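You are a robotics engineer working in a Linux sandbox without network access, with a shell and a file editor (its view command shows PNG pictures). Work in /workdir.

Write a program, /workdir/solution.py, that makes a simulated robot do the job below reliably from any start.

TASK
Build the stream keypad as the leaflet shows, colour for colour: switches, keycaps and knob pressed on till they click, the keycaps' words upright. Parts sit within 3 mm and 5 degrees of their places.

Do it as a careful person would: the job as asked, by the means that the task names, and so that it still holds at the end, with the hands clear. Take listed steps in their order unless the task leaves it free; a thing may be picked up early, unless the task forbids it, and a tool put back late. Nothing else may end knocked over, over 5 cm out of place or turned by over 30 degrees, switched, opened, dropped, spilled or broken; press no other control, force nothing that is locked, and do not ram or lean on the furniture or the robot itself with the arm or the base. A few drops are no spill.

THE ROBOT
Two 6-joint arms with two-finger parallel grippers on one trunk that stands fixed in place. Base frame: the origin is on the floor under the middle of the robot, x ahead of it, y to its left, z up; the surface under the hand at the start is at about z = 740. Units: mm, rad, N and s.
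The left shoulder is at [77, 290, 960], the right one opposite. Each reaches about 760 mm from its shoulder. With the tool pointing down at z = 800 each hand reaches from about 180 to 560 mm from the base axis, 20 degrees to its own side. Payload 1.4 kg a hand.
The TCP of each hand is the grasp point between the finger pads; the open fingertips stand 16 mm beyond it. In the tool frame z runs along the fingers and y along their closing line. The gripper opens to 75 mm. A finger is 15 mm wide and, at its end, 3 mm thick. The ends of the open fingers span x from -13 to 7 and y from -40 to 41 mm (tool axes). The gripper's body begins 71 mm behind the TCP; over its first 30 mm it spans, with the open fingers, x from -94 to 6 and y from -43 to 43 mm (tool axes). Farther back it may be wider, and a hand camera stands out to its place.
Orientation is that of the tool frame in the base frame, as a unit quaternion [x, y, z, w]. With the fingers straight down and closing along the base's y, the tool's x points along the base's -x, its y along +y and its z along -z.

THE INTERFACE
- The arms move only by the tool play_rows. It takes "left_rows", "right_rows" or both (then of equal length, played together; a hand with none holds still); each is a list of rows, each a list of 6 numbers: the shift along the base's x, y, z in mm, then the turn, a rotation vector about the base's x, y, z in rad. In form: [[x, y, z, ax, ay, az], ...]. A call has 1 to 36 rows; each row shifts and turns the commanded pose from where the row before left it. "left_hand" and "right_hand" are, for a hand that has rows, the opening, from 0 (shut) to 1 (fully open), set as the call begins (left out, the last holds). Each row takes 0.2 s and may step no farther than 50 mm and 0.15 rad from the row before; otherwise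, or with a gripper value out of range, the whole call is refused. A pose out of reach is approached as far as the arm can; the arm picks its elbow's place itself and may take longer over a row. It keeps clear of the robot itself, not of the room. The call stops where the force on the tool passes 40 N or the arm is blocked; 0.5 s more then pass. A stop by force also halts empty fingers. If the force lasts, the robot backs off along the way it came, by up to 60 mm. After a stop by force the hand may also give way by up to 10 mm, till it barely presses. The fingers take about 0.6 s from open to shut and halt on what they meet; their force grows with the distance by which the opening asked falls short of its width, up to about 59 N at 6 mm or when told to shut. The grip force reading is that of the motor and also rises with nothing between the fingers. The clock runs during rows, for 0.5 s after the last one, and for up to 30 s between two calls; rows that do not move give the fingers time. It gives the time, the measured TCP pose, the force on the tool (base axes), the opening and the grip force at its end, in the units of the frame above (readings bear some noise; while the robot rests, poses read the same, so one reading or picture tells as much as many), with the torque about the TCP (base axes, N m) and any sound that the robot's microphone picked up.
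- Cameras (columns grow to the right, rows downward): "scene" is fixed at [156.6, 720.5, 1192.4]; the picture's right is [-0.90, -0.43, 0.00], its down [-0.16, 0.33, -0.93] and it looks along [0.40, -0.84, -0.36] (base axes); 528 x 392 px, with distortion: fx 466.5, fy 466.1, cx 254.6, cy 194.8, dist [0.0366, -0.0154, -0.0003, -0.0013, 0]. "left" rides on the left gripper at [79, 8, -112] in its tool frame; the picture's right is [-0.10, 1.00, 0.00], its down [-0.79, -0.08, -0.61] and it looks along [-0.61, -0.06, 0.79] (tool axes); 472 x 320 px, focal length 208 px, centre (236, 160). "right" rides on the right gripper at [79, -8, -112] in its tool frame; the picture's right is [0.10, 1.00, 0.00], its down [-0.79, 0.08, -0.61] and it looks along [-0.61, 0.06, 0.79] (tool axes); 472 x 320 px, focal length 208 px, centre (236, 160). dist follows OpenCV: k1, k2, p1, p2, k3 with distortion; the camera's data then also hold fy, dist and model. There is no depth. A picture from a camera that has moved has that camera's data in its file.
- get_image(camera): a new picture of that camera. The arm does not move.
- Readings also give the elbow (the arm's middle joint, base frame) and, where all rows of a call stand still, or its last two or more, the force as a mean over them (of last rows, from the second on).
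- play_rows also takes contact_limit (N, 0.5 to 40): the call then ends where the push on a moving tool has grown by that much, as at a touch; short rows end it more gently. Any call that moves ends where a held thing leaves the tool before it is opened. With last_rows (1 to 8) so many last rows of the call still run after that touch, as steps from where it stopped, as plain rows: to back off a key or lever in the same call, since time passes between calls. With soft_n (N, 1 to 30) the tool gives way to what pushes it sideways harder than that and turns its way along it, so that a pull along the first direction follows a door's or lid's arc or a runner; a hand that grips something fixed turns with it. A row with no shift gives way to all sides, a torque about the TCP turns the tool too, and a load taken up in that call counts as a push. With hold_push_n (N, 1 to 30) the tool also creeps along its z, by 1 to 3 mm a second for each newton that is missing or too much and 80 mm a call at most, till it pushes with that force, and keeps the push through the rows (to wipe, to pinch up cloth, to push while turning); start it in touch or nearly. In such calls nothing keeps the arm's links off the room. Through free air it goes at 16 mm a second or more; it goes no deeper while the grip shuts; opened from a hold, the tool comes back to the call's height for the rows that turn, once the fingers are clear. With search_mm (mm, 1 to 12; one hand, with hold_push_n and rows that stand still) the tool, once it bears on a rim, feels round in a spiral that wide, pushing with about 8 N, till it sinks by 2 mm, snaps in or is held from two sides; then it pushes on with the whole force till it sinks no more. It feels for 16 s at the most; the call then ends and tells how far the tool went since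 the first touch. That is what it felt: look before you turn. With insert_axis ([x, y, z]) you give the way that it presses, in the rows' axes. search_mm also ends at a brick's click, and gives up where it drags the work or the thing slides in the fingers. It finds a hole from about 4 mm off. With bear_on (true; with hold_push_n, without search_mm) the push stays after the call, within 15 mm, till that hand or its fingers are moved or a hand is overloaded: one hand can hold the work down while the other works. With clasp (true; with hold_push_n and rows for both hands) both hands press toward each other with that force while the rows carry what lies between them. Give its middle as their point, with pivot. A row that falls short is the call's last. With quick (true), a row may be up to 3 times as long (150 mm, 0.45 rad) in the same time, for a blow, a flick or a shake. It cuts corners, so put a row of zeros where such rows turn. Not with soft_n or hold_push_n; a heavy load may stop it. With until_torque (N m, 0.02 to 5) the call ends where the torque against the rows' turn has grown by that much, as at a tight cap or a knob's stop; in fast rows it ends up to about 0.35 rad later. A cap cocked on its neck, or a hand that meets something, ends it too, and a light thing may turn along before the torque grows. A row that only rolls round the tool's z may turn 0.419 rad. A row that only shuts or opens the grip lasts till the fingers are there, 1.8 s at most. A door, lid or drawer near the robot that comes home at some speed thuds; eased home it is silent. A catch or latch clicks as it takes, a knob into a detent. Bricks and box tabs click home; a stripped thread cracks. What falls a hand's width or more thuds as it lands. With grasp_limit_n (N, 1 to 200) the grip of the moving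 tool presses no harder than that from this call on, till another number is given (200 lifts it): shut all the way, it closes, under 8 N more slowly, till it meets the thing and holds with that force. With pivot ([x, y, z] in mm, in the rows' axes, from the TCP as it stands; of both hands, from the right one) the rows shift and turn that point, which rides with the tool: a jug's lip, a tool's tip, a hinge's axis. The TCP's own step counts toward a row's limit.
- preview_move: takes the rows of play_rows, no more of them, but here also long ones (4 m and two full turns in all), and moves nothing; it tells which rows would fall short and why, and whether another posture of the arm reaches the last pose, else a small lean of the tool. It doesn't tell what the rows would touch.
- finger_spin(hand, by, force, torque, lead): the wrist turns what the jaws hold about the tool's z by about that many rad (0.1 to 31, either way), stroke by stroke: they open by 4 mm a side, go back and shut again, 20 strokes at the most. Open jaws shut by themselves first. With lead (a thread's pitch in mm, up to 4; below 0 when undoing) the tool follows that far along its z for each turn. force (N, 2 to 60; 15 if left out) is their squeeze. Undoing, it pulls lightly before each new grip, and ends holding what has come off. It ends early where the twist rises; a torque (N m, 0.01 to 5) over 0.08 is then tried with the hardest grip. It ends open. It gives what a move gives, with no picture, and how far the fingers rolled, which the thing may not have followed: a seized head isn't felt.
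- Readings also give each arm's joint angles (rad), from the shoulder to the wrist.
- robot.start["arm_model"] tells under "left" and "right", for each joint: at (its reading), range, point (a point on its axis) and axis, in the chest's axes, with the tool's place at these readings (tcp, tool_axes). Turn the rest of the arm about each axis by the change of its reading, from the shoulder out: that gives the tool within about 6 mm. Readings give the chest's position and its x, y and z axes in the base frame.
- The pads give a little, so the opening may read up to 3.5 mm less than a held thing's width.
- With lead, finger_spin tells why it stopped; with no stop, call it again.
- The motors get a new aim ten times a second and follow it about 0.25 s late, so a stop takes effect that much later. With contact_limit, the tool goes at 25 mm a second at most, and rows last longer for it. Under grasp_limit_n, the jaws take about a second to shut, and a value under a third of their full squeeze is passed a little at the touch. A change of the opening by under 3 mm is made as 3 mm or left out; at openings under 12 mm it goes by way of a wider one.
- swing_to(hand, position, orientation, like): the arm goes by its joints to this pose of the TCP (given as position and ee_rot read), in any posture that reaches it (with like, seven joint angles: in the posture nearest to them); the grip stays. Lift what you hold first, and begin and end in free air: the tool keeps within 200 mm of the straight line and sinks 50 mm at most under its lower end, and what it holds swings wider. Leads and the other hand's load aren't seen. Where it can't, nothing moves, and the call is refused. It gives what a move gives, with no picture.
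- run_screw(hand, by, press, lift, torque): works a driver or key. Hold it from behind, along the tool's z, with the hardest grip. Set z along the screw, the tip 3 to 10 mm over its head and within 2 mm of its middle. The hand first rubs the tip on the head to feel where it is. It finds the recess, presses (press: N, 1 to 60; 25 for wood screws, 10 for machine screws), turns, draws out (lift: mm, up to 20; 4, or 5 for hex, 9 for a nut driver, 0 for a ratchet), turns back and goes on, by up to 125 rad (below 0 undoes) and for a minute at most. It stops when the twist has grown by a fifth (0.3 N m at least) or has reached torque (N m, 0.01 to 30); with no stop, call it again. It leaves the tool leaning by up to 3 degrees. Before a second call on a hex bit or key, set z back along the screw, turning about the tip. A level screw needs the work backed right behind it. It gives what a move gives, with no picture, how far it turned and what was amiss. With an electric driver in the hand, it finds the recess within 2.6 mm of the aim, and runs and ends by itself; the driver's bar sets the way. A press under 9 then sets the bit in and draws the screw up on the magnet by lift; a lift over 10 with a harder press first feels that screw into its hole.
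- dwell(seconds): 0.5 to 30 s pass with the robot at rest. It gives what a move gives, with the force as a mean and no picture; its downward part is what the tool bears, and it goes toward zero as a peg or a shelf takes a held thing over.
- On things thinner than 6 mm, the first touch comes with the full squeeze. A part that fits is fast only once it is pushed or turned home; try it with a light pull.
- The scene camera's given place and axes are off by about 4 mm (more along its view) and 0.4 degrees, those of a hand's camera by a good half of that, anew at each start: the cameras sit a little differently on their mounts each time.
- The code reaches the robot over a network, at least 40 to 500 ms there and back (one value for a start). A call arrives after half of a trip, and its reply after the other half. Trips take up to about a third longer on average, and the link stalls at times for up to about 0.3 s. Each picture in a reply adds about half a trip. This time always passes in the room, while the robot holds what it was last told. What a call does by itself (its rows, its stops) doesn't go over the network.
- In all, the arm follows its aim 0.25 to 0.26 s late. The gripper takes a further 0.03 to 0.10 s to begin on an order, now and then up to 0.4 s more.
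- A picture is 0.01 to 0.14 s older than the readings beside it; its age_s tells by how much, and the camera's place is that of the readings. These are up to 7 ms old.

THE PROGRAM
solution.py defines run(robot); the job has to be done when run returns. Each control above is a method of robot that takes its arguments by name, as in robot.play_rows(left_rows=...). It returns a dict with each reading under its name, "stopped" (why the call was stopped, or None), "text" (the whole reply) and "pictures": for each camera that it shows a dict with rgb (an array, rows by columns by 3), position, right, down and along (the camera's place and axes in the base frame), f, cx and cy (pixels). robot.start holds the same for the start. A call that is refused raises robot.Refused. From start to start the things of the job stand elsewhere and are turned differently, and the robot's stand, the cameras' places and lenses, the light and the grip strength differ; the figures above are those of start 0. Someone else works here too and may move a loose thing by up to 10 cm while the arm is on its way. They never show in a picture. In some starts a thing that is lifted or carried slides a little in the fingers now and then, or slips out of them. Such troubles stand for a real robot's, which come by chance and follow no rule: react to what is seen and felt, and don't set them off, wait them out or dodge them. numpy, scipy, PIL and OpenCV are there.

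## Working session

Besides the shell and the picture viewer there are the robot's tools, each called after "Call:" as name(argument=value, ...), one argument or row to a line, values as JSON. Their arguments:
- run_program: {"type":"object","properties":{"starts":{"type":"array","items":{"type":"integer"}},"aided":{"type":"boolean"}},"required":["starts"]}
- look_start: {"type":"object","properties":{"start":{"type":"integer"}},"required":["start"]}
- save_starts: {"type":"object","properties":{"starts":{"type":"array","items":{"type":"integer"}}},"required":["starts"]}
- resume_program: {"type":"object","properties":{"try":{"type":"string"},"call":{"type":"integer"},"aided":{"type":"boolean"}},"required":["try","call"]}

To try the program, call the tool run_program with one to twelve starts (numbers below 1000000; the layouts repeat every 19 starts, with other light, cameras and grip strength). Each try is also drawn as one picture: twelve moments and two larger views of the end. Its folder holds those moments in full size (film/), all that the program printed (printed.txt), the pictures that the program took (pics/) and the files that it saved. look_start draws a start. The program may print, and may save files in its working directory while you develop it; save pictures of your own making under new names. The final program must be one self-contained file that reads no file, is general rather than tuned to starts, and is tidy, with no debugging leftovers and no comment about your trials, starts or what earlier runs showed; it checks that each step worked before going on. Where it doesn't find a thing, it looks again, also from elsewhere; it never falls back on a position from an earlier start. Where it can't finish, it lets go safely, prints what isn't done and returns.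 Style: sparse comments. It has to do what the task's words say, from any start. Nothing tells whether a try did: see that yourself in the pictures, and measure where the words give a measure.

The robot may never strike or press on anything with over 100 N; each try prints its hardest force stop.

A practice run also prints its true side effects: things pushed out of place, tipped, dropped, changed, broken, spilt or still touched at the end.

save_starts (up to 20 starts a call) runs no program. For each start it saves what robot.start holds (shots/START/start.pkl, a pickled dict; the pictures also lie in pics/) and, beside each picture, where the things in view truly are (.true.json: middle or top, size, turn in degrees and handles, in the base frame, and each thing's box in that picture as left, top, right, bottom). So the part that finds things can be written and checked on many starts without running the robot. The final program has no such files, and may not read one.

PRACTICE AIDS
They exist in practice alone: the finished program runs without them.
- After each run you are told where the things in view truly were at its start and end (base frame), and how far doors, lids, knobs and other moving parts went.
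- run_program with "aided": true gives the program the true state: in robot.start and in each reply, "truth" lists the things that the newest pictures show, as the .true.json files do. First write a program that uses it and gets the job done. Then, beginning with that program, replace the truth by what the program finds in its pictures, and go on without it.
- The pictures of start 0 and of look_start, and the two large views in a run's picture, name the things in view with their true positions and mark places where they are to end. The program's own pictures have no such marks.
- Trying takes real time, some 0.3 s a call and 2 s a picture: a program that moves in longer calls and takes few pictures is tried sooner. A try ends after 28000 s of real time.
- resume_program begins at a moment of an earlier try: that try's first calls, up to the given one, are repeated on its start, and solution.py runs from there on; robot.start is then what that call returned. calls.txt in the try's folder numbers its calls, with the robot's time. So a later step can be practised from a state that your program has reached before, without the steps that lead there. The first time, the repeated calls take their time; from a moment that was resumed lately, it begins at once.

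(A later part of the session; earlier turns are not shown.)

```bash
cd /workdir && cat src/order.txt 2>/dev/null || cat order.txt; wc -l src/*.py; cat src/arm.py
```

```text
kin cam edges arm flat solid word bench plan scout job dev
   307 src/arm.py
   307 src/bench.py
    26 src/cam.py
   100 src/dev.py
   130 src/edges.py
   152 src/flat.py
   411 src/job.py
    87 src/kin.py
   189 src/plan.py
   211 src/scout.py
    45 src/scout0.py
   240 src/solid.py
    59 src/word.py
  2264 total


class Belief:
    """One Gaussian over the arms' errors and the places of the flat things."""

    def __init__(self):
        self.clear()

    def clear(self):
        self.slot, self.mean, self.cov = {}, np.zeros(0), np.zeros((0, 0))

    def reset(self, name, mean, sigma):
        if name not in self.slot:
            n, k = len(self.mean), len(sigma)
            self.slot[name] = slice(n, n + k)
            self.mean, self.cov = np.pad(self.mean, (0, k)), np.pad(self.cov, (0, k))
        self.fade(name, 0, sigma)
        self.mean[self.slot[name]] = mean

    def fade(self, name, keep, sigma):
        s, scale = self.slot[name], np.ones(len(self.mean))
        scale[s] = keep
        self.mean *= scale
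        self.cov *= np.outer(scale, scale)
        self.cov[s, s] += np.diag(np.square(sigma))

    def __getitem__(self, name):
        return self.mean[self.slot[name]]


class Trouble(Exception):
    """A step did not work."""


class Hold:
    """How a thing with these points sits in a hand, in the tool's axes."""

    def __init__(self, tool, p, R, points, width=0.0, part=None):
        self.p, self.R, self.width, self.part = (p - tool[0]) @ tool[1], tool[1].T @ R, width, part
        self.points = points @ self.R.T + self.p

    def thing(self, p, R):
        return p + R @ self.p, R @ self.R

    def tool(self, p, R):
        return p - R @ self.R.T @ self.p, R @ self.R.T


class Arm:
    """One arm. Its errors are six joint offsets, a tool shift, the sag of four joints and the slack of three."""
    ERRORS = np.r_[0.02, 0.02, 0.03, 0.04, 0.04, 0.07, [1.5] * 3, 0.01, 0.02, 0.01, 0.02, [0.001] * 3]
    SLACK, LOOSE = np.array([0.003, 0.0015, 0.0012]), [0, 4, 5]
    PLAY = np.array([0.002, 0.003, 0.004, 0.004, 0.004, 0.005])
    FRICTION, LOADED = np.array([7, 1, 0, 6.4, 9, 12]) / 1e3, np.array([0, 57, 45, 200, 0, 0]) / 1e6
    STIFFNESS = np.array([80, 80, 80, 10, 10, 10]) * 1e3

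    def __init__(self, name, robot, belief, sounds):
        self.name, self.robot, self.belief, self.sounds = name, robot, belief, sounds
        self.side = 1 if name == "left" else -1
        start = robot.start
        self.kin = Kinematics(start["arm_model"][name], np.array(start["chest position"]))
        self.forget()
        self.q, self.hold, self.parked, self.adrift, self.failed = self.kin.at.copy(), None, False, False, []
        self.take(start)
        self.aim, self.lead, self.bias, self.strain = self.q.copy(), np.zeros(6), np.zeros(6), np.zeros(3)
        view = View(start["pictures"][name])
        p, R = self.sent = self.kin.forward(self.q)[:2]
        self.mount_at, self.mount_axes = R.T @ (view.at - p), R.T @ view.axes

    def forget(self):
        self.belief.reset(self.name, np.r_[np.zeros(13), self.SLACK], self.ERRORS)
        self.belief.reset(self.name + " play", 0, self.PLAY)

    def take(self, reply):
        """Keeps the readings; the tool's position refines the coarser joint angles."""
        q = np.array(reply[self.name + "_joint angles"])[self.kin.use]
        p, _, J = self.kin.forward(q)
        J = J[:3]
        miss = np.array(reply[self.name + "_position"]) - p
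        q = q + J.T @ np.linalg.solve(J @ J.T + np.eye(3) * (0.06 / 0.0004) ** 2, miss)
        keep = np.exp(-np.abs(q - self.q).sum() / 0.6)
        self.belief.fade(self.name + " play", keep, self.PLAY * np.sqrt(1 - keep ** 2))
        self.q, self.reply = q, reply
        self.listen(reply)
        self.width = reply[self.name + "_gripper_width"]
        self.force = np.array(reply.get(self.name + "_mean force", reply[self.name + "_force"]))

    def listen(self, reply):
        if reply.get("heard"):
            self.sounds.append(reply["heard"])

    def levers(self, q):
        """The arm of the gripper's weight about each joint."""
        _, R, J = self.kin.forward(q)
        return -(J[:3].T + np.cross(J[3:].T, R @ [-44, 0, -130]))[:, 2]

    def model(self, q, strain):
        """The true pose at these readings, its Jacobian, and its rate with the arm's errors."""
        e, slack = self.belief[self.name], -np.tanh(strain / 0.004)
        lever = self.levers(q)[1:5] / 300
        q = q + e[:6] + np.r_[0, e[9:13] * lever, 0] + self.belief[self.name + " play"]
        q[self.LOOSE] += e[13:] * slack
        p, R, J = self.kin.forward(q)
        rate = np.c_[J, np.r_[R, np.zeros((3, 3))], J[:, 1:5] * lever, J[:, self.LOOSE] * slack]
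        return p + R @ e[6:9], R, J, rate

    def pose(self):
        return self.model(self.q, self.strain)[:2]

    def joints(self, p, R, near=None, strain=np.zeros(3), short=0.5):
        """The readings at which the tool truly has this pose, or falls short of it by so much at most."""
        q = self.q if near is None else near
        for _ in range(3):
            p1, R1, _ = self.kin.forward(q)
            p2, R2 = self.model(q, strain)[:2]
            q, miss = self.kin.inverse(p + p1 - p2, R1 @ R2.T @ R, q)
        if miss > short:
            raise Trouble("the %s arm does not reach %s" % (self.name, np.round(p)))
        return q

    def bearing(self, p):
        return heading(p - self.kin.point[0])

    def radius(self, p):
        return np.linalg.norm((p - self.kin.point[0])[:2])

    def seed(self, p):
        return np.r_[-self.bearing(p), 1.2, 1.5, 0.8, np.pi / 2, 0]

    def effort(self, p, R):
        """How awkward this pose is: it grows near the joints' ends, with a straight elbow and where a move failed."""
        try:
            q = self.joints(p, R, self.seed(p))
        except Trouble:
            return np.inf
        spare = np.minimum(q - self.kin.lo, self.kin.hi - q)
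        gap = min(body_gaps(p, R) + body_gaps(*self.kin.forward(q)[:2]))
        if spare.min() < 0.03 or gap < 3:
            return np.inf
        return (4 * np.maximum(0.25 - spare, 0).sum() + 10 * max(0.62 + 0.2 * q[3] - q[2], 0) ** 2 + 0.15 * abs(q[4] - np.pi / 2)
                + 0.1 * max(15 - gap, 0) + 1.5 * sum(np.abs(q - other).max() < 0.15 for other in self.failed))

    def rows(self, aims):
        """Turns joint aims into rows of the tool; what rounding leaves over goes into the next row."""
        rows, band = [], self.FRICTION[self.LOOSE] + self.SLACK
        p0, R0 = self.sent
        for q in aims:
            p, R, _ = self.kin.forward(q)
            for left in range(int(max(np.linalg.norm(p - p0) / 49, np.linalg.norm(rotvec(R @ R0.T)) / 0.145)) + 1, 0, -1):
                shift, turn = np.round((p - p0) / left, 1), np.round(rotvec(R @ R0.T) / left, 3)
                rows.append([*shift.tolist(), *turn.tolist()])
                p0, R0 = p0 + shift, rot(turn) @ R0
            self.strain = np.clip(self.strain + (q - self.aim)[self.LOOSE], -band, band)
            self.aim = q
        self.sent = p0, R0
        return rows

    def answer(self, reply):
        """Takes the reply to a move, and tells whether the move ran through."""
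        self.take(reply)
        self.parked = False
        if reply["stopped"]:
            dbg("STOP", self.name, reply["stopped"], self.force)
            self.aim, self.lead, self.sent = self.q.copy(), np.zeros(6), self.kin.forward(self.q)[:2]
        cut_short = bool(reply["stopped"]) or self.name + " hand out of reach" in reply["text"]
        dbg_short(reply)
        self.adrift |= cut_short
        if self.hold and (self.width < self.hold.width - 4 or "left the tool" in (reply["stopped"] or "")):
            self.hold = None
            raise Trouble("something slipped out of the %s hand" % self.name)
        return not cut_short

    def resume(self):
        """After a stop or a release the commanded pose is unknown; a swing to where the tool is sets it again."""
        p, R = self.sent = self.kin.forward(self.q)[:2]
        self.aim, self.lead, self.adrift = self.q.copy(), np.zeros(6), False
        self.answer(self.robot.swing_to(hand=self.name, position=p.tolist(), orientation=Rotation.from_matrix(R).as_quat().tolist(),
                                        like=self.reply[self.name + "_joint angles"]))

    def play(self, aims, opening=None, **options):
        rows = self.rows(aims)
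        if opening is not None:
            options[self.name + "_hand"] = float(np.clip(opening / 75, 0, 1))
        return all(self.answer(self.robot.play_rows(**{self.name + "_rows": rows[i:i + 36]}, **options))
                   for i in range(0, len(rows), 36))

    def line(self, *poses, step=40):
        """Joint readings along straight lines through these poses."""
        (p0, R0), path = self.pose(), [self.q]
        for p, R in poses:
            w = rotvec(R @ R0.T)
            n = int(max(np.linalg.norm(p - p0) / step, np.linalg.norm(w) / (step * 0.0033))) + 1
            for t in np.arange(1, n + 1) / n:
                path.append(self.joints(p0 + t * (p - p0), rot(t * w) @ R0, path[-1], short=60))
            p0, R0 = np.array(p, float), R
        return path

    def aims(self, path):
        """Each joint's aim leads by its friction; the last step is eased."""
        path, aims = list(path), []
        path[-1:] = [path[-1] + (path[-2] - path[-1]) * k for k in (0.3, 0.08, 0)]
        for a, b in zip(path, path[1:]):
            self.lead = np.clip(self.lead + (b - a) / 0.001, -1, 1)
            aims.append(b + self.lead * (self.FRICTION + self.LOADED * np.abs(self.levers(b))) + self.bias)
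        return aims

    def follow(self, path, **options):
        return self.play(self.aims(path), **options)

    def go(self, path, **options):
        """Moves through free air, and lands on the path's end if it is too far off."""
        p, R = self.model(path[-1], np.zeros(3))[:2]
        ran = self.follow(path, **options) and (np.linalg.norm(self.pose()[0] - p) < 12 or self.land(p, R))
        if not ran or np.linalg.norm(self.pose()[0] - p) > 25:
            self.adrift = True
            self.failed.append(path[-1])
            raise Trouble("the %s arm does not get to %s" % (self.name, np.round(p)))

    def lift(self, rise, step=5, **options):
        p, R = self.pose()
        self.follow(self.line((p + rise * UP, R), step=step), **options)
        if self.adrift and rise >= 20:
            self.resume()

    def land(self, p, R, learn=0.6):
        """Comes down to a pose with each joint turning in the same way each time, so that what it misses by can be
        taken off next time."""
        q = self.joints(p, R, strain=-np.ones(3) * 0.008, short=15)
        rate, shoulder, elbow = self.kin.forward(q)[2][2], np.array([0, -1, 0, 1, 0, 0]), np.array([0, 0, -0.035, 0.035, 0, 0])
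        top = np.clip(q + elbow + shoulder * (32 - rate @ elbow) / (rate @ shoulder), self.kin.lo - 0.03, self.kin.hi)
        side = np.array([0.01, 0, 0, 0, 0.012, 0.02])
        down = [q + (top - q) * k for k in (1, 0.98, 0.75, 0.5, 0.25, 0)]
        done = self.follow([self.q, (self.q + top) / 2, top, top + side, top + side, top + side / 3] + down)
        self.bias = np.clip(self.bias + learn * (not self.adrift) * (q - self.q), -0.03, 0.03)
        return done

    def reach(self, p, R, within):
        """Lands on a pose beside or round a thing, and again if it is a little off."""
        for k in range(3):
            self.land(p, R, 0.4)
            miss = np.linalg.norm(self.pose()[0] - p)
            dbg("  at part", self.pose()[0] - p, self.force)
            if self.adrift or miss > 7 or np.linalg.norm(self.force) > 10:
                break
            if miss < within + 0.7 * k:
                return
        self.failed.append(self.q)
        raise Trouble("the fingers do not get to their place")

    def bear(self, force, q, rest):
        """The most of this force with which the soft joints can bear down at q before the arm counts as blocked,
        and the aim for it, which lies beyond the one at rest. A slant spares the wrist."""
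        here, _, J = self.kin.forward(q)
        for part, slant in product(range(force, 0, -1), (0, 0.07, 0.14, 0.2)):
            aim = rest + part * np.array([slant, 0, -1]) @ J[:3] / self.STIFFNESS
            if np.linalg.norm(self.kin.forward(aim)[0] - here) < 130:
                return part, aim
        return 0, rest

    def push(self, force, rest, stay=2):
        """Bears down, and tells whether with the whole force."""
        part, aim = self.bear(force, self.q, rest)
        return self.play([*np.linspace(self.aim, aim, 5)[1:]] + [aim] * stay) and part == force

    def grip(self, opening):
        self.play([self.aim] * 4, opening)
        self.adrift |= opening > 0

    def look(self):
        reply = self.robot.get_image(camera=self.name)
        view = View(reply["pictures"][self.name])
        self.listen(reply)
        self.belief.fade(self.name + " play", 1, self.PLAY / 2)
        view.arm, view.q, view.strain, view.width = self, self.q, self.strain, self.width
        self.place_camera(view)
        view.fingers = cover(view, [h @ view.R.T + view.p for h in finger_hulls(self.width)], 1)
        view.fingers[218:] = 255
        load = [self.hold.points @ view.R.T + view.p] if self.hold else []
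        view.gripper = cv2.dilate(view.fingers | cover(view, load), np.ones((7, 7), np.uint8))
        return view

    def fit_mount(self, views):
        """Finds where the camera sits from the outline of the open fingers."""
        given, blank = self.mount_at.copy(), np.zeros_like(views[0].gripper)
        for reach in (7, 5, 3, 2):
            found = []
            for view in views:
                view.at, view.axes = self.mount_at, self.mount_axes
                edges = finger_edges(view.width)
                found.append((view, edges[:, :3], *find_edges(view, edges, reach, blank)[:3]))

            def misses(at):
                out = [(at - given) / 2.5]
                for view, points, pixels, normal, weight in found:
                    view.at = at
                    out.append(((view.pixel(points) - pixels) * normal).sum(1) * np.sqrt(weight))
                return np.concatenate(out)

            self.mount_at = least_squares(misses, self.mount_at, loss="cauchy", f_scale=reach / 2).x

    def place_camera(self, view):
        """Puts a picture's camera where it is believed to be, and gives how its tool moves with the belief."""
        view.p, view.R, J, rate = self.model(view.q, view.strain)
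        view.at, view.axes = view.p + view.R @ self.mount_at, view.R @ self.mount_axes
        out = np.zeros((6, len(self.belief.mean)))
        out[:, self.belief.slot[self.name]], out[:, self.belief.slot[self.name + " play"]] = rate, J
        return out
```

```bash
cd /workdir && cat src/job.py
```

```text
class Search:
    """Where a seat may truly lie, as an offset from where it is seen. Each touch that misses it tells a little."""
    GRID = np.moveaxis(np.mgrid[-6:6.1:0.25, -6:6.1:0.25], 0, -1)

    def __init__(self, likely=np.zeros(2)):
        self.best, self.aim = likely, likely
        self.odds = (1 + (((self.GRID - likely) / (0.7, 1.3)) ** 2).sum(-1) / 4) ** -3

    def touched(self, at, fits=False):
        inside = 1 / (1 + np.exp((np.abs(self.GRID - at).max(-1) - 1.2) / 0.25))
        self.odds *= 0.1 + 0.9 * (inside if fits else 1 - inside)
        drift = self.best - self.aim + 0.5 * np.clip(at - self.best, -2, 2)
        self.best = self.GRID.reshape(-1, 2)[cv2.blur(self.odds, (9, 9)).argmax()]
        self.aim = self.best - drift


class Job:
    def __init__(self, robot):
        self.bench = Bench(robot)
        self.plan = Planner(self.bench)
        self.scout = Scout(self.bench, self.plan)
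        self.offsets, self.plate_near = {}, None

    def build(self):
        bench = self.bench
        if not self.persist(self.look_round, 4):
            return
        dbg_ckpt(self, "start")
        self.go_on()

    def go_on(self):
        bench = self.bench
        if not bench.seated:
            self.persist(self.bring_case_near, 4)
            dbg_ckpt(self, "near")
        if not bench.seated and not self.persist(self.seat_plate, 10):
            return
        dbg_ckpt(self, "plate")
        for kind, _, (colour, solid, u) in product((SWITCH, KEYCAP, KNOB), range(2), LEAFLET):
            ready = solid is not KEYCAP or any(SEATS[other] == u for other in bench.mounted)
            if solid is kind and ready and (colour, solid) not in bench.mounted:
                self.persist(lambda: self.mount(colour, solid), 9)
                dbg_ckpt(self, colour + solid.name)

    def leave(self):
        """Takes the hands away, and tells what is not done."""
        bench = self.bench
        for arm in bench.arms:
            self.persist(lambda: bench.park(arm) or True, 3)
        left = ["%s %s" % (colour, solid.name) for colour, solid in SEATS if (colour, solid) not in bench.mounted]
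        print("Not mounted: " + ", ".join(["switch plate"] * (not bench.seated) + left) if left else "The keypad is built.")

    def persist(self, step, times):
        """Repeats a step till it reports that it is done."""
        for _ in range(times):
            try:
                if step():
                    return True
            except Exception as trouble:
                print("Trying again:", trouble)
                dbg("TROUBLE" if isinstance(trouble, Trouble) else "BUG", trouble, traceback.format_exc().split("\n")[-6:-2:3] if isinstance(trouble, Trouble) else traceback.format_exc())
                for arm in self.bench.arms:
                    self.let_go(arm)
        return False

    def let_go(self, arm):
        """Sets down what a hand still holds, opens the fingers and rises."""
        with suppress(Exception):
            if arm.hold and arm.hold.part:
                arm.lift(25)
                return self.put_down(arm, arm.hold.part)
        with suppress(Exception):
            if arm.hold:
                p, R = arm.pose()
                points = arm.hold.points @ R.T + p
                arm.lift(-(points[:, 2] - self.bench.ground(points)).min(), contact_limit=8)
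        arm.hold = None
        with suppress(Exception):
            if not arm.parked:
                arm.grip(min(arm.width + 6, 75))
                arm.lift(25)

    def come_down(self, arm, target, heights, seen, opening=None, alone=True):
        """Travels over a pose and lands at falling heights, looking each time, till the arm lands where it aims."""
        p, R = target()
        self.bench.travel(arm, p + (heights[0] + 25) * UP, R, opening, alone)
        seen(self.bench.look(arm, (8, 5, 3, 2)))
        for i, height in enumerate(heights + heights[-1:] * 3):
            p, R = target()
            if not arm.land(p + height * UP, R):
                raise Trouble("the %s hand was stopped on its way down" % arm.name)
            seen(self.bench.look(arm))
            miss = arm.pose()[0] - target()[0] - height * UP
            dbg("  hover", height, miss, arm.force)
            if i + 1 >= len(heights) and np.abs(miss).max() < 0.9 + 0.3 * (i + 1 - len(heights)):
                break

    def look_round(self):
        self.scout.note(self.bench.calibrate())
        return True

    def sweep(self, goal):
        """The boxes that the case passes through on its way to a place."""
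        places = np.linspace(self.bench.belief["case"], goal, 8)
        return [np.array([placed(UP * MAT, place) for place in places]),
                np.array([frame(place)[0] for place in places]), np.tile([110, 40, 30], (8, 1))]

    def in_the_way(self, goal):
        return [part for part in self.bench.loose if gap(part.points(), self.sweep(goal)) < 14]

    def screens_plate(self, goal):
        """Whether the case would there be under the camera of a hand that leans far out for the plate's outer end."""
        x, y, _ = self.bench.plate[0] if self.bench.plate else np.zeros(3)
        end = np.array([x, y + 76.5 * np.sign(y), 0])
        return min(arm.radius(end) for arm in self.bench.arms) > 655 and abs(end[1] - goal[1]) < 145

    def bring_case_near(self):
        """Draws the case to the board's front rim, where the arms reach it well enough to press the parts home."""
        bench = self.bench
        board, case = bench.belief["board"].copy(), bench.belief["case"].copy()
        turn = board[2] + np.pi * round((case[2] - board[2]) / np.pi)
        goals = [np.r_[placed([u, -106, 0], board)[:2], turn] for u in range(-140, 141, 20)]
        goal = min(goals, key=lambda goal: len(self.in_the_way(goal)) + abs(placed([ROW, 0, 0], goal)[1]) / 50
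                   + abs(goal[1] - case[1]) / 150 + 5 * self.screens_plate(goal))
        dbg("case goal", goal, "from", case, [(p.colour, p.p) for p in self.in_the_way(goal)])
        if case[0] < goal[0] + 25:
            return True
        self.plan.reserved = [self.sweep(goal)]
        for _ in range(12):
            if not self.in_the_way(goal):
                self.scout.note([bench.overview(frame(goal)[1] + [30, 0, MAT])])
                if not self.in_the_way(goal):
                    break
            self.persist(lambda: self.set_aside(self.in_the_way(goal)[0]), 1)
        else:
            return False
        self.plan.reserved = []
        self.drag_case(goal)
        return bench.belief["case"][0] < goal[0] + 25

    def set_aside(self, part):
        if self.scout.inspect(part):
            self.put_down(self.take(part, False)[0], part)

    def drag_case(self, goal):
        bench = self.bench
        holds = [self.plan.post_grip(arm, goal) for arm in bench.arms]
        for arm, hold in zip(bench.arms, holds):
            first = arm is bench.arms[0]
            self.come_down(arm, lambda: hold.tool(*bench.on_case(0)), [18, 12], bench.check_case if first else bool, 24, first)
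            arm.reach(*hold.tool(*bench.on_case(0)), 2.5)
            arm.grip(0)
            dbg("post", arm.width, arm.pose()[0] - hold.tool(*bench.on_case(0))[0], arm.force)
            if not 1 < arm.width < 13:
                raise Trouble("the %s hand missed its post on the case" % arm.name)
        before, case = [arm.pose()[0] for arm in bench.arms], bench.belief["case"].copy()
        steps = np.linspace(case, goal, 25)[1:]
        paths = [arm.line(*(hold.tool(placed(UP * (CASE_TOP + 1), place), frame(place)[0]) for place in steps))
                 for arm, hold in zip(bench.arms, holds)]
        reply = bench.robot.play_rows(**{arm.name + "_rows": arm.rows(arm.aims(path)) for arm, path in zip(bench.arms, paths)})
        for arm in bench.arms:
            arm.answer(reply)
        shift = np.mean([arm.pose()[0] - p for arm, p in zip(bench.arms, before)], 0)
        dbg("dragged", shift, [(a.width, a.force, a.pose()[0] - h.tool(placed(UP * CASE_TOP, goal), frame(goal)[0])[0]) for a, h in zip(bench.arms, holds)])
        bench.belief.reset("case", np.r_[case[:2] + shift[:2], goal[2]], [6, 6, 0.05])
        bench.nudged(3)
        for arm in bench.arms:
            arm.grip(24)
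            arm.lift(40)
        for arm in bench.arms:
            bench.check_case(bench.overview(bench.on_case(0)[0], arm))
            dbg("after drag", bench.belief["case"], bench.belief["board"], tr(bench, "keypad case"), tr(bench, "keypad work board"))

    def plate_seat(self):
        seat, axes = self.bench.on_case(ROW)
        return seat, facing(axes)

    def plate_gaps(self, p, R):
        """How far each end of the plate is from its seat."""
        seat, axes = self.plate_seat()
        return np.array([(p - seat + (facing(R) - axes)[:, 0] * u) @ axes for u in (-78, 78)])

    def seat_plate(self):
        bench = self.bench
        if self.plate_near is not None or not bench.plate:
            bench.seek_plate(placed([0, 60, MAT], bench.belief["board"]) if self.plate_near is None else self.plate_near)
        if bench.plate[0][2] > CASE_TOP - 4 and self.plate_is_seated():
            return True
        bench.plate, self.plate_near = (bench.plate[0], facing(bench.plate[1])), bench.plate[0]
        arm, hold, opening, middle = self.plan.plate_grip(*bench.plate)
        self.come_down(arm, lambda: hold.tool(*bench.plate), [12, 9], bench.track_plate, opening)
        arm.reach(*hold.tool(*bench.plate), 2)
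        arm.grip(0)
        dbg("plate gripped", arm.width, arm.pose()[0] - hold.tool(*bench.plate)[0], arm.force, tr(bench, "switch plate"))
        if not opening - 16 < arm.width < opening - 8:
            raise Trouble("the fingers missed the plate")
        bench.track_plate(bench.look(arm))
        arm.hold, bench.plate = Hold(arm.pose(), *bench.plate, PLATE_BOX, arm.width), None
        try:
            arm.lift(14)
            pinned = middle and self.plate_onto_pins(arm)
            if not pinned:
                self.plate_behind_case(arm)
            pose, arm.hold = arm.hold.thing(*arm.pose()), None
        finally:
            self.plate_near = np.r_[arm.pose()[0][:2], MAT]
        arm.grip(opening)
        arm.lift(30)
        bench.nudged()
        bench.plate, self.plate_near = pose, pose[0]
        return pinned and self.plate_is_seated()

    def plate_is_seated(self):
        bench = self.bench
        bench.askew = True
        bench.track_plate(bench.overview(bench.on_case(ROW)[0]))
        gaps = self.plate_gaps(*bench.plate)
        dbg("plate gaps", gaps.ravel(), tr(bench, "switch plate"), tr(bench, "keypad case"))
        if np.abs(gaps).max() < 2.8:
            bench.plate, bench.seated = None, True
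        return bench.seated

    def watch_plate(self, view):
        arm, hidden = view.arm, cv2.dilate(view.fingers, None, iterations=3)
        share, p, R = fit_plate(view, *arm.hold.thing(view.p, view.R), [1, 1, 1, 0.05, 0.05, 0.05], hidden)
        if share > 0.3:
            arm.hold = Hold((view.p, view.R), p, R, PLATE_BOX, arm.hold.width)
        dbg("  held plate", arm.hold.p, "%.2f" % share, "gaps", self.plate_gaps(p, R).ravel(), tr(self.bench, "switch plate"))

    def plate_behind_case(self, arm):
        """Lays the plate on the mat, where it is in easy reach."""
        bench = self.bench
        self.watch_plate(bench.look(arm))
        p, R = arm.pose()
        centre, blocks = arm.hold.thing(p, R)[0], bench.blocks()
        shifts = [np.array([bench.on_case(0)[0][0] + 80 - centre[0], arm.side * y, 0]) for y in (40, 20, 0, -20, -40, 60)]
        points = PLATE_UNDERSIDE @ arm.hold.thing(p, R)[1].T + [*centre[:2], MAT + 2]
        shift = max(shifts, key=lambda shift: min(gap(points + shift, blocks), 12))
        arm.follow(arm.line((p + shift, R), step=8))
        self.watch_plate(bench.look(arm))
        arm.lift(MAT - arm.hold.thing(*arm.pose())[0][2], 3)
        dbg("laid", arm.force, arm.pose()[0], tr(bench, "switch plate"))

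    def plate_onto_pins(self, arm):
        """Lowers the plate, each time a little elsewhere, till both its ends go down over their pins."""
        ends = Search(), Search()

        def over(height=0.0):
            (seat, axes), (a, b) = self.plate_seat(), (end.aim for end in ends)
            return arm.hold.tool(seat + axes @ [*(a + b) / 2, height], axes @ rot(UP * (b - a)[1] / 156))

        self.come_down(arm, over, [16, 12], self.watch_plate)
        for _ in range(14):
            arm.land(*over(1), learn=0)
            rest = arm.aim
            arm.push(4, rest)
            self.bench.nudged(0.3)
            self.watch_plate(self.bench.look(arm))
            gaps = self.plate_gaps(*arm.hold.thing(*arm.pose()))
            if np.abs(gaps).max() < 3.5:
                return True
            for end, (u, v, height) in zip(ends, gaps):
                end.touched(np.array([u, v]), height < 3.5)
            arm.push(0, rest, stay=0)
            arm.lift(20)
        return False

    def mount(self, colour, solid):
        part = self.scout.find(colour, solid)
        arm, direct = self.take(part, True)
        try:
            legible = solid is not KEYCAP or part.word[0] > part.word[1:].max() + 0.7
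            if direct and legible and self.fit_on(arm, part):
                return self.finish(arm, part)
            self.put_down(arm, part)
        finally:
            self.scout.last[colour] = arm.pose()[0]
        return False

    def take(self, part, direct):
        bench, solid = self.bench, part.solid
        arm, hold, opening, direct = self.plan.taking(part, direct)
        part.tries += 1
        self.come_down(arm, lambda: hold.tool(part.p, part.R), [24, 18], lambda view: self.scout.track(part, view), opening)
        p, R = hold.tool(part.p, part.R)
        arm.reach(p, R, 2.2)
        arm.grip(0)
        dbg("  gripped", arm.width, arm.force)
        if not solid.width - 2.5 < arm.width < solid.width + 1.6:
            raise Trouble("the fingers missed the %s" % part)
        view = bench.look(arm)
        self.scout.track(part, view, hold)
        arm.hold = Hold((view.p, view.R), part.p, part.R, solid.points, arm.width, part)
        dbg("  hold", arm.hold.p, "planned", hold.p, "turn", rotvec(arm.hold.R @ hold.R.T) / DEG, view.tally)
        self.scout.lose(part)
        arm.lift(25, 4)
        return arm, direct

    def put_down(self, arm, part):
        bench = self.bench
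        for _ in range(4):
            pose = self.plan.resting(arm, part, arm.hold)[1]
            if pose is None:
                raise Trouble("there is no place for the %s" % part)
            p, R = pose
            dbg("put", p, "tool z", R[:, 2], "part z", (R @ arm.hold.R)[:, 2])
            bench.travel(arm, p + 30 * UP, R)
            self.scout.note([bench.look(arm, (8, 5, 3, 2))], part)
            if gap(arm.hold.points @ R.T + p + 3 * UP, bench.blocks()) > 5:
                break
        arm.land(p + 8 * UP, R)
        arm.land(p - UP, R, learn=0)
        part.p, part.R = arm.hold.thing(*arm.pose())
        dbg("  put at", arm.pose()[0] - p, arm.force)
        bench.loose.append(part)
        arm.hold, part.tries = None, part.tries - 1
        arm.grip(2 * part.solid.half + 8)
        arm.lift(25)

    def fit_on(self, arm, part):
        """Feels for the seat with light touches, and presses the part once it has gone in. Tells whether it stays there."""
        bench, solid, u = self.bench, part.solid, SEATS[part.colour, part.solid]
        turn = self.plan.fitting(arm, part, arm.hold)[1]
        if turn is None:
            return False
        found = self.offsets.setdefault((arm.name, solid), [np.zeros(2)])
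        search = Search(np.mean(found, 0))

        def over(offset, height):
            p, R = bench.on_case(u + offset[0], offset[1], height)
            return arm.hold.tool(p, R @ rot(UP * turn))

        def where():
            p, R = bench.on_case(u)
            return (arm.hold.thing(*arm.pose())[0] - p) @ R

        self.come_down(arm, lambda: over(search.aim, solid.entry), [12, 6], bench.check_case)
        bench.sounds.clear()
        presses = 0
        for _ in range(8):
            arm.land(*over(search.aim, solid.entry - 2), learn=0)
            dbg("  landed", where(), arm.force)
            rest = arm.aim
            arm.push(6, rest)
            bench.nudged(0.3)
            view = bench.look(arm)
            at = where()
            dbg("  touch", search.best, at, arm.force, arm.width, view.tally, mine(bench, part), bench.sounds)
            if bench.clicked() or at[2] < solid.entry - (0.8 if solid is KEYCAP else 2):
                rest = arm.aims([arm.q, arm.joints(*over(at, max(at[2] - 2, solid.seat + 1)))])[-1]
                self.press(arm, rest, (7, 13, 19) if solid is SWITCH else (7, 13, 19, 24, 29))
                presses += 1
                dbg("  pressed", where(), mine(bench, part))
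                if bench.clicked() or (solid is SWITCH and min(at[2], where()[2]) < solid.entry - 3):
                    found.append(at[:2])
                    return True
            search.touched(at[:2])
            arm.push(0, rest, stay=0)
            arm.lift(20)
            if where()[2] < solid.entry - 1:
                return True
            if presses == 3:
                break
        part.tries += 1
        return False

    def press(self, arm, rest, forces):
        """Pushes harder step by step till something clicks, and eases off. Gives the force that it got to."""
        for force in forces:
            if self.bench.clicked() or not arm.push(force, rest):
                break
            dbg("  press", force, arm.force, arm.width, self.bench.sounds)
        force = arm.force[2]
        if not arm.adrift:
            arm.push(2, rest)
        return force

    def finish(self, arm, part):
        """Lets go of a part in its seat. A switch, which slides in the fingers, may still need a push from their tips."""
        bench, home = self.bench, False
        arm.hold, part.borne = None, 0
        bench.mounted.append((part.colour, part.solid))
        try:
            arm.grip(arm.width + 5)
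            arm.lift(25)
            bench.nudged()
            home = bench.clicked() or self.persist(lambda: self.thumb(part), 4)
        finally:
            home = home or bench.clicked()
            if not home:
                bench.mounted.pop()
        dbg("MOUNTED" if home else "NO CLICK", part, bench.sounds, mine(bench, part))
        return home

    def thumb(self, part):
        """Pushes on a part's top. A click can go unheard: what twice bears the hardest push at full depth is home too."""
        bench = self.bench
        top = SEATS[part.colour, part.solid], 0, part.solid.top + 1
        arm, p, R = self.plan.pressing(bench.on_case(*top)[0])
        hold = Hold((p, R), *bench.on_case(*top), np.zeros((1, 3)))
        self.come_down(arm, lambda: hold.tool(*bench.on_case(*top)), [12, 7], bench.check_case, 6.5)
        arm.land(*hold.tool(*bench.on_case(*top)), learn=0)
        force = self.press(arm, arm.aim, (8, 14, 20, 25, 29, 33))
        height = hold.thing(*arm.pose())[0][2] - CASE_TOP - part.solid.top
        dbg("  thumbed %.1f %.1f" % (force, height), arm.adrift)
        part.borne += force > 24 and abs(height) < 3
        arm.lift(25)
        bench.nudged()
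        return bench.clicked() or part.borne == 2
```

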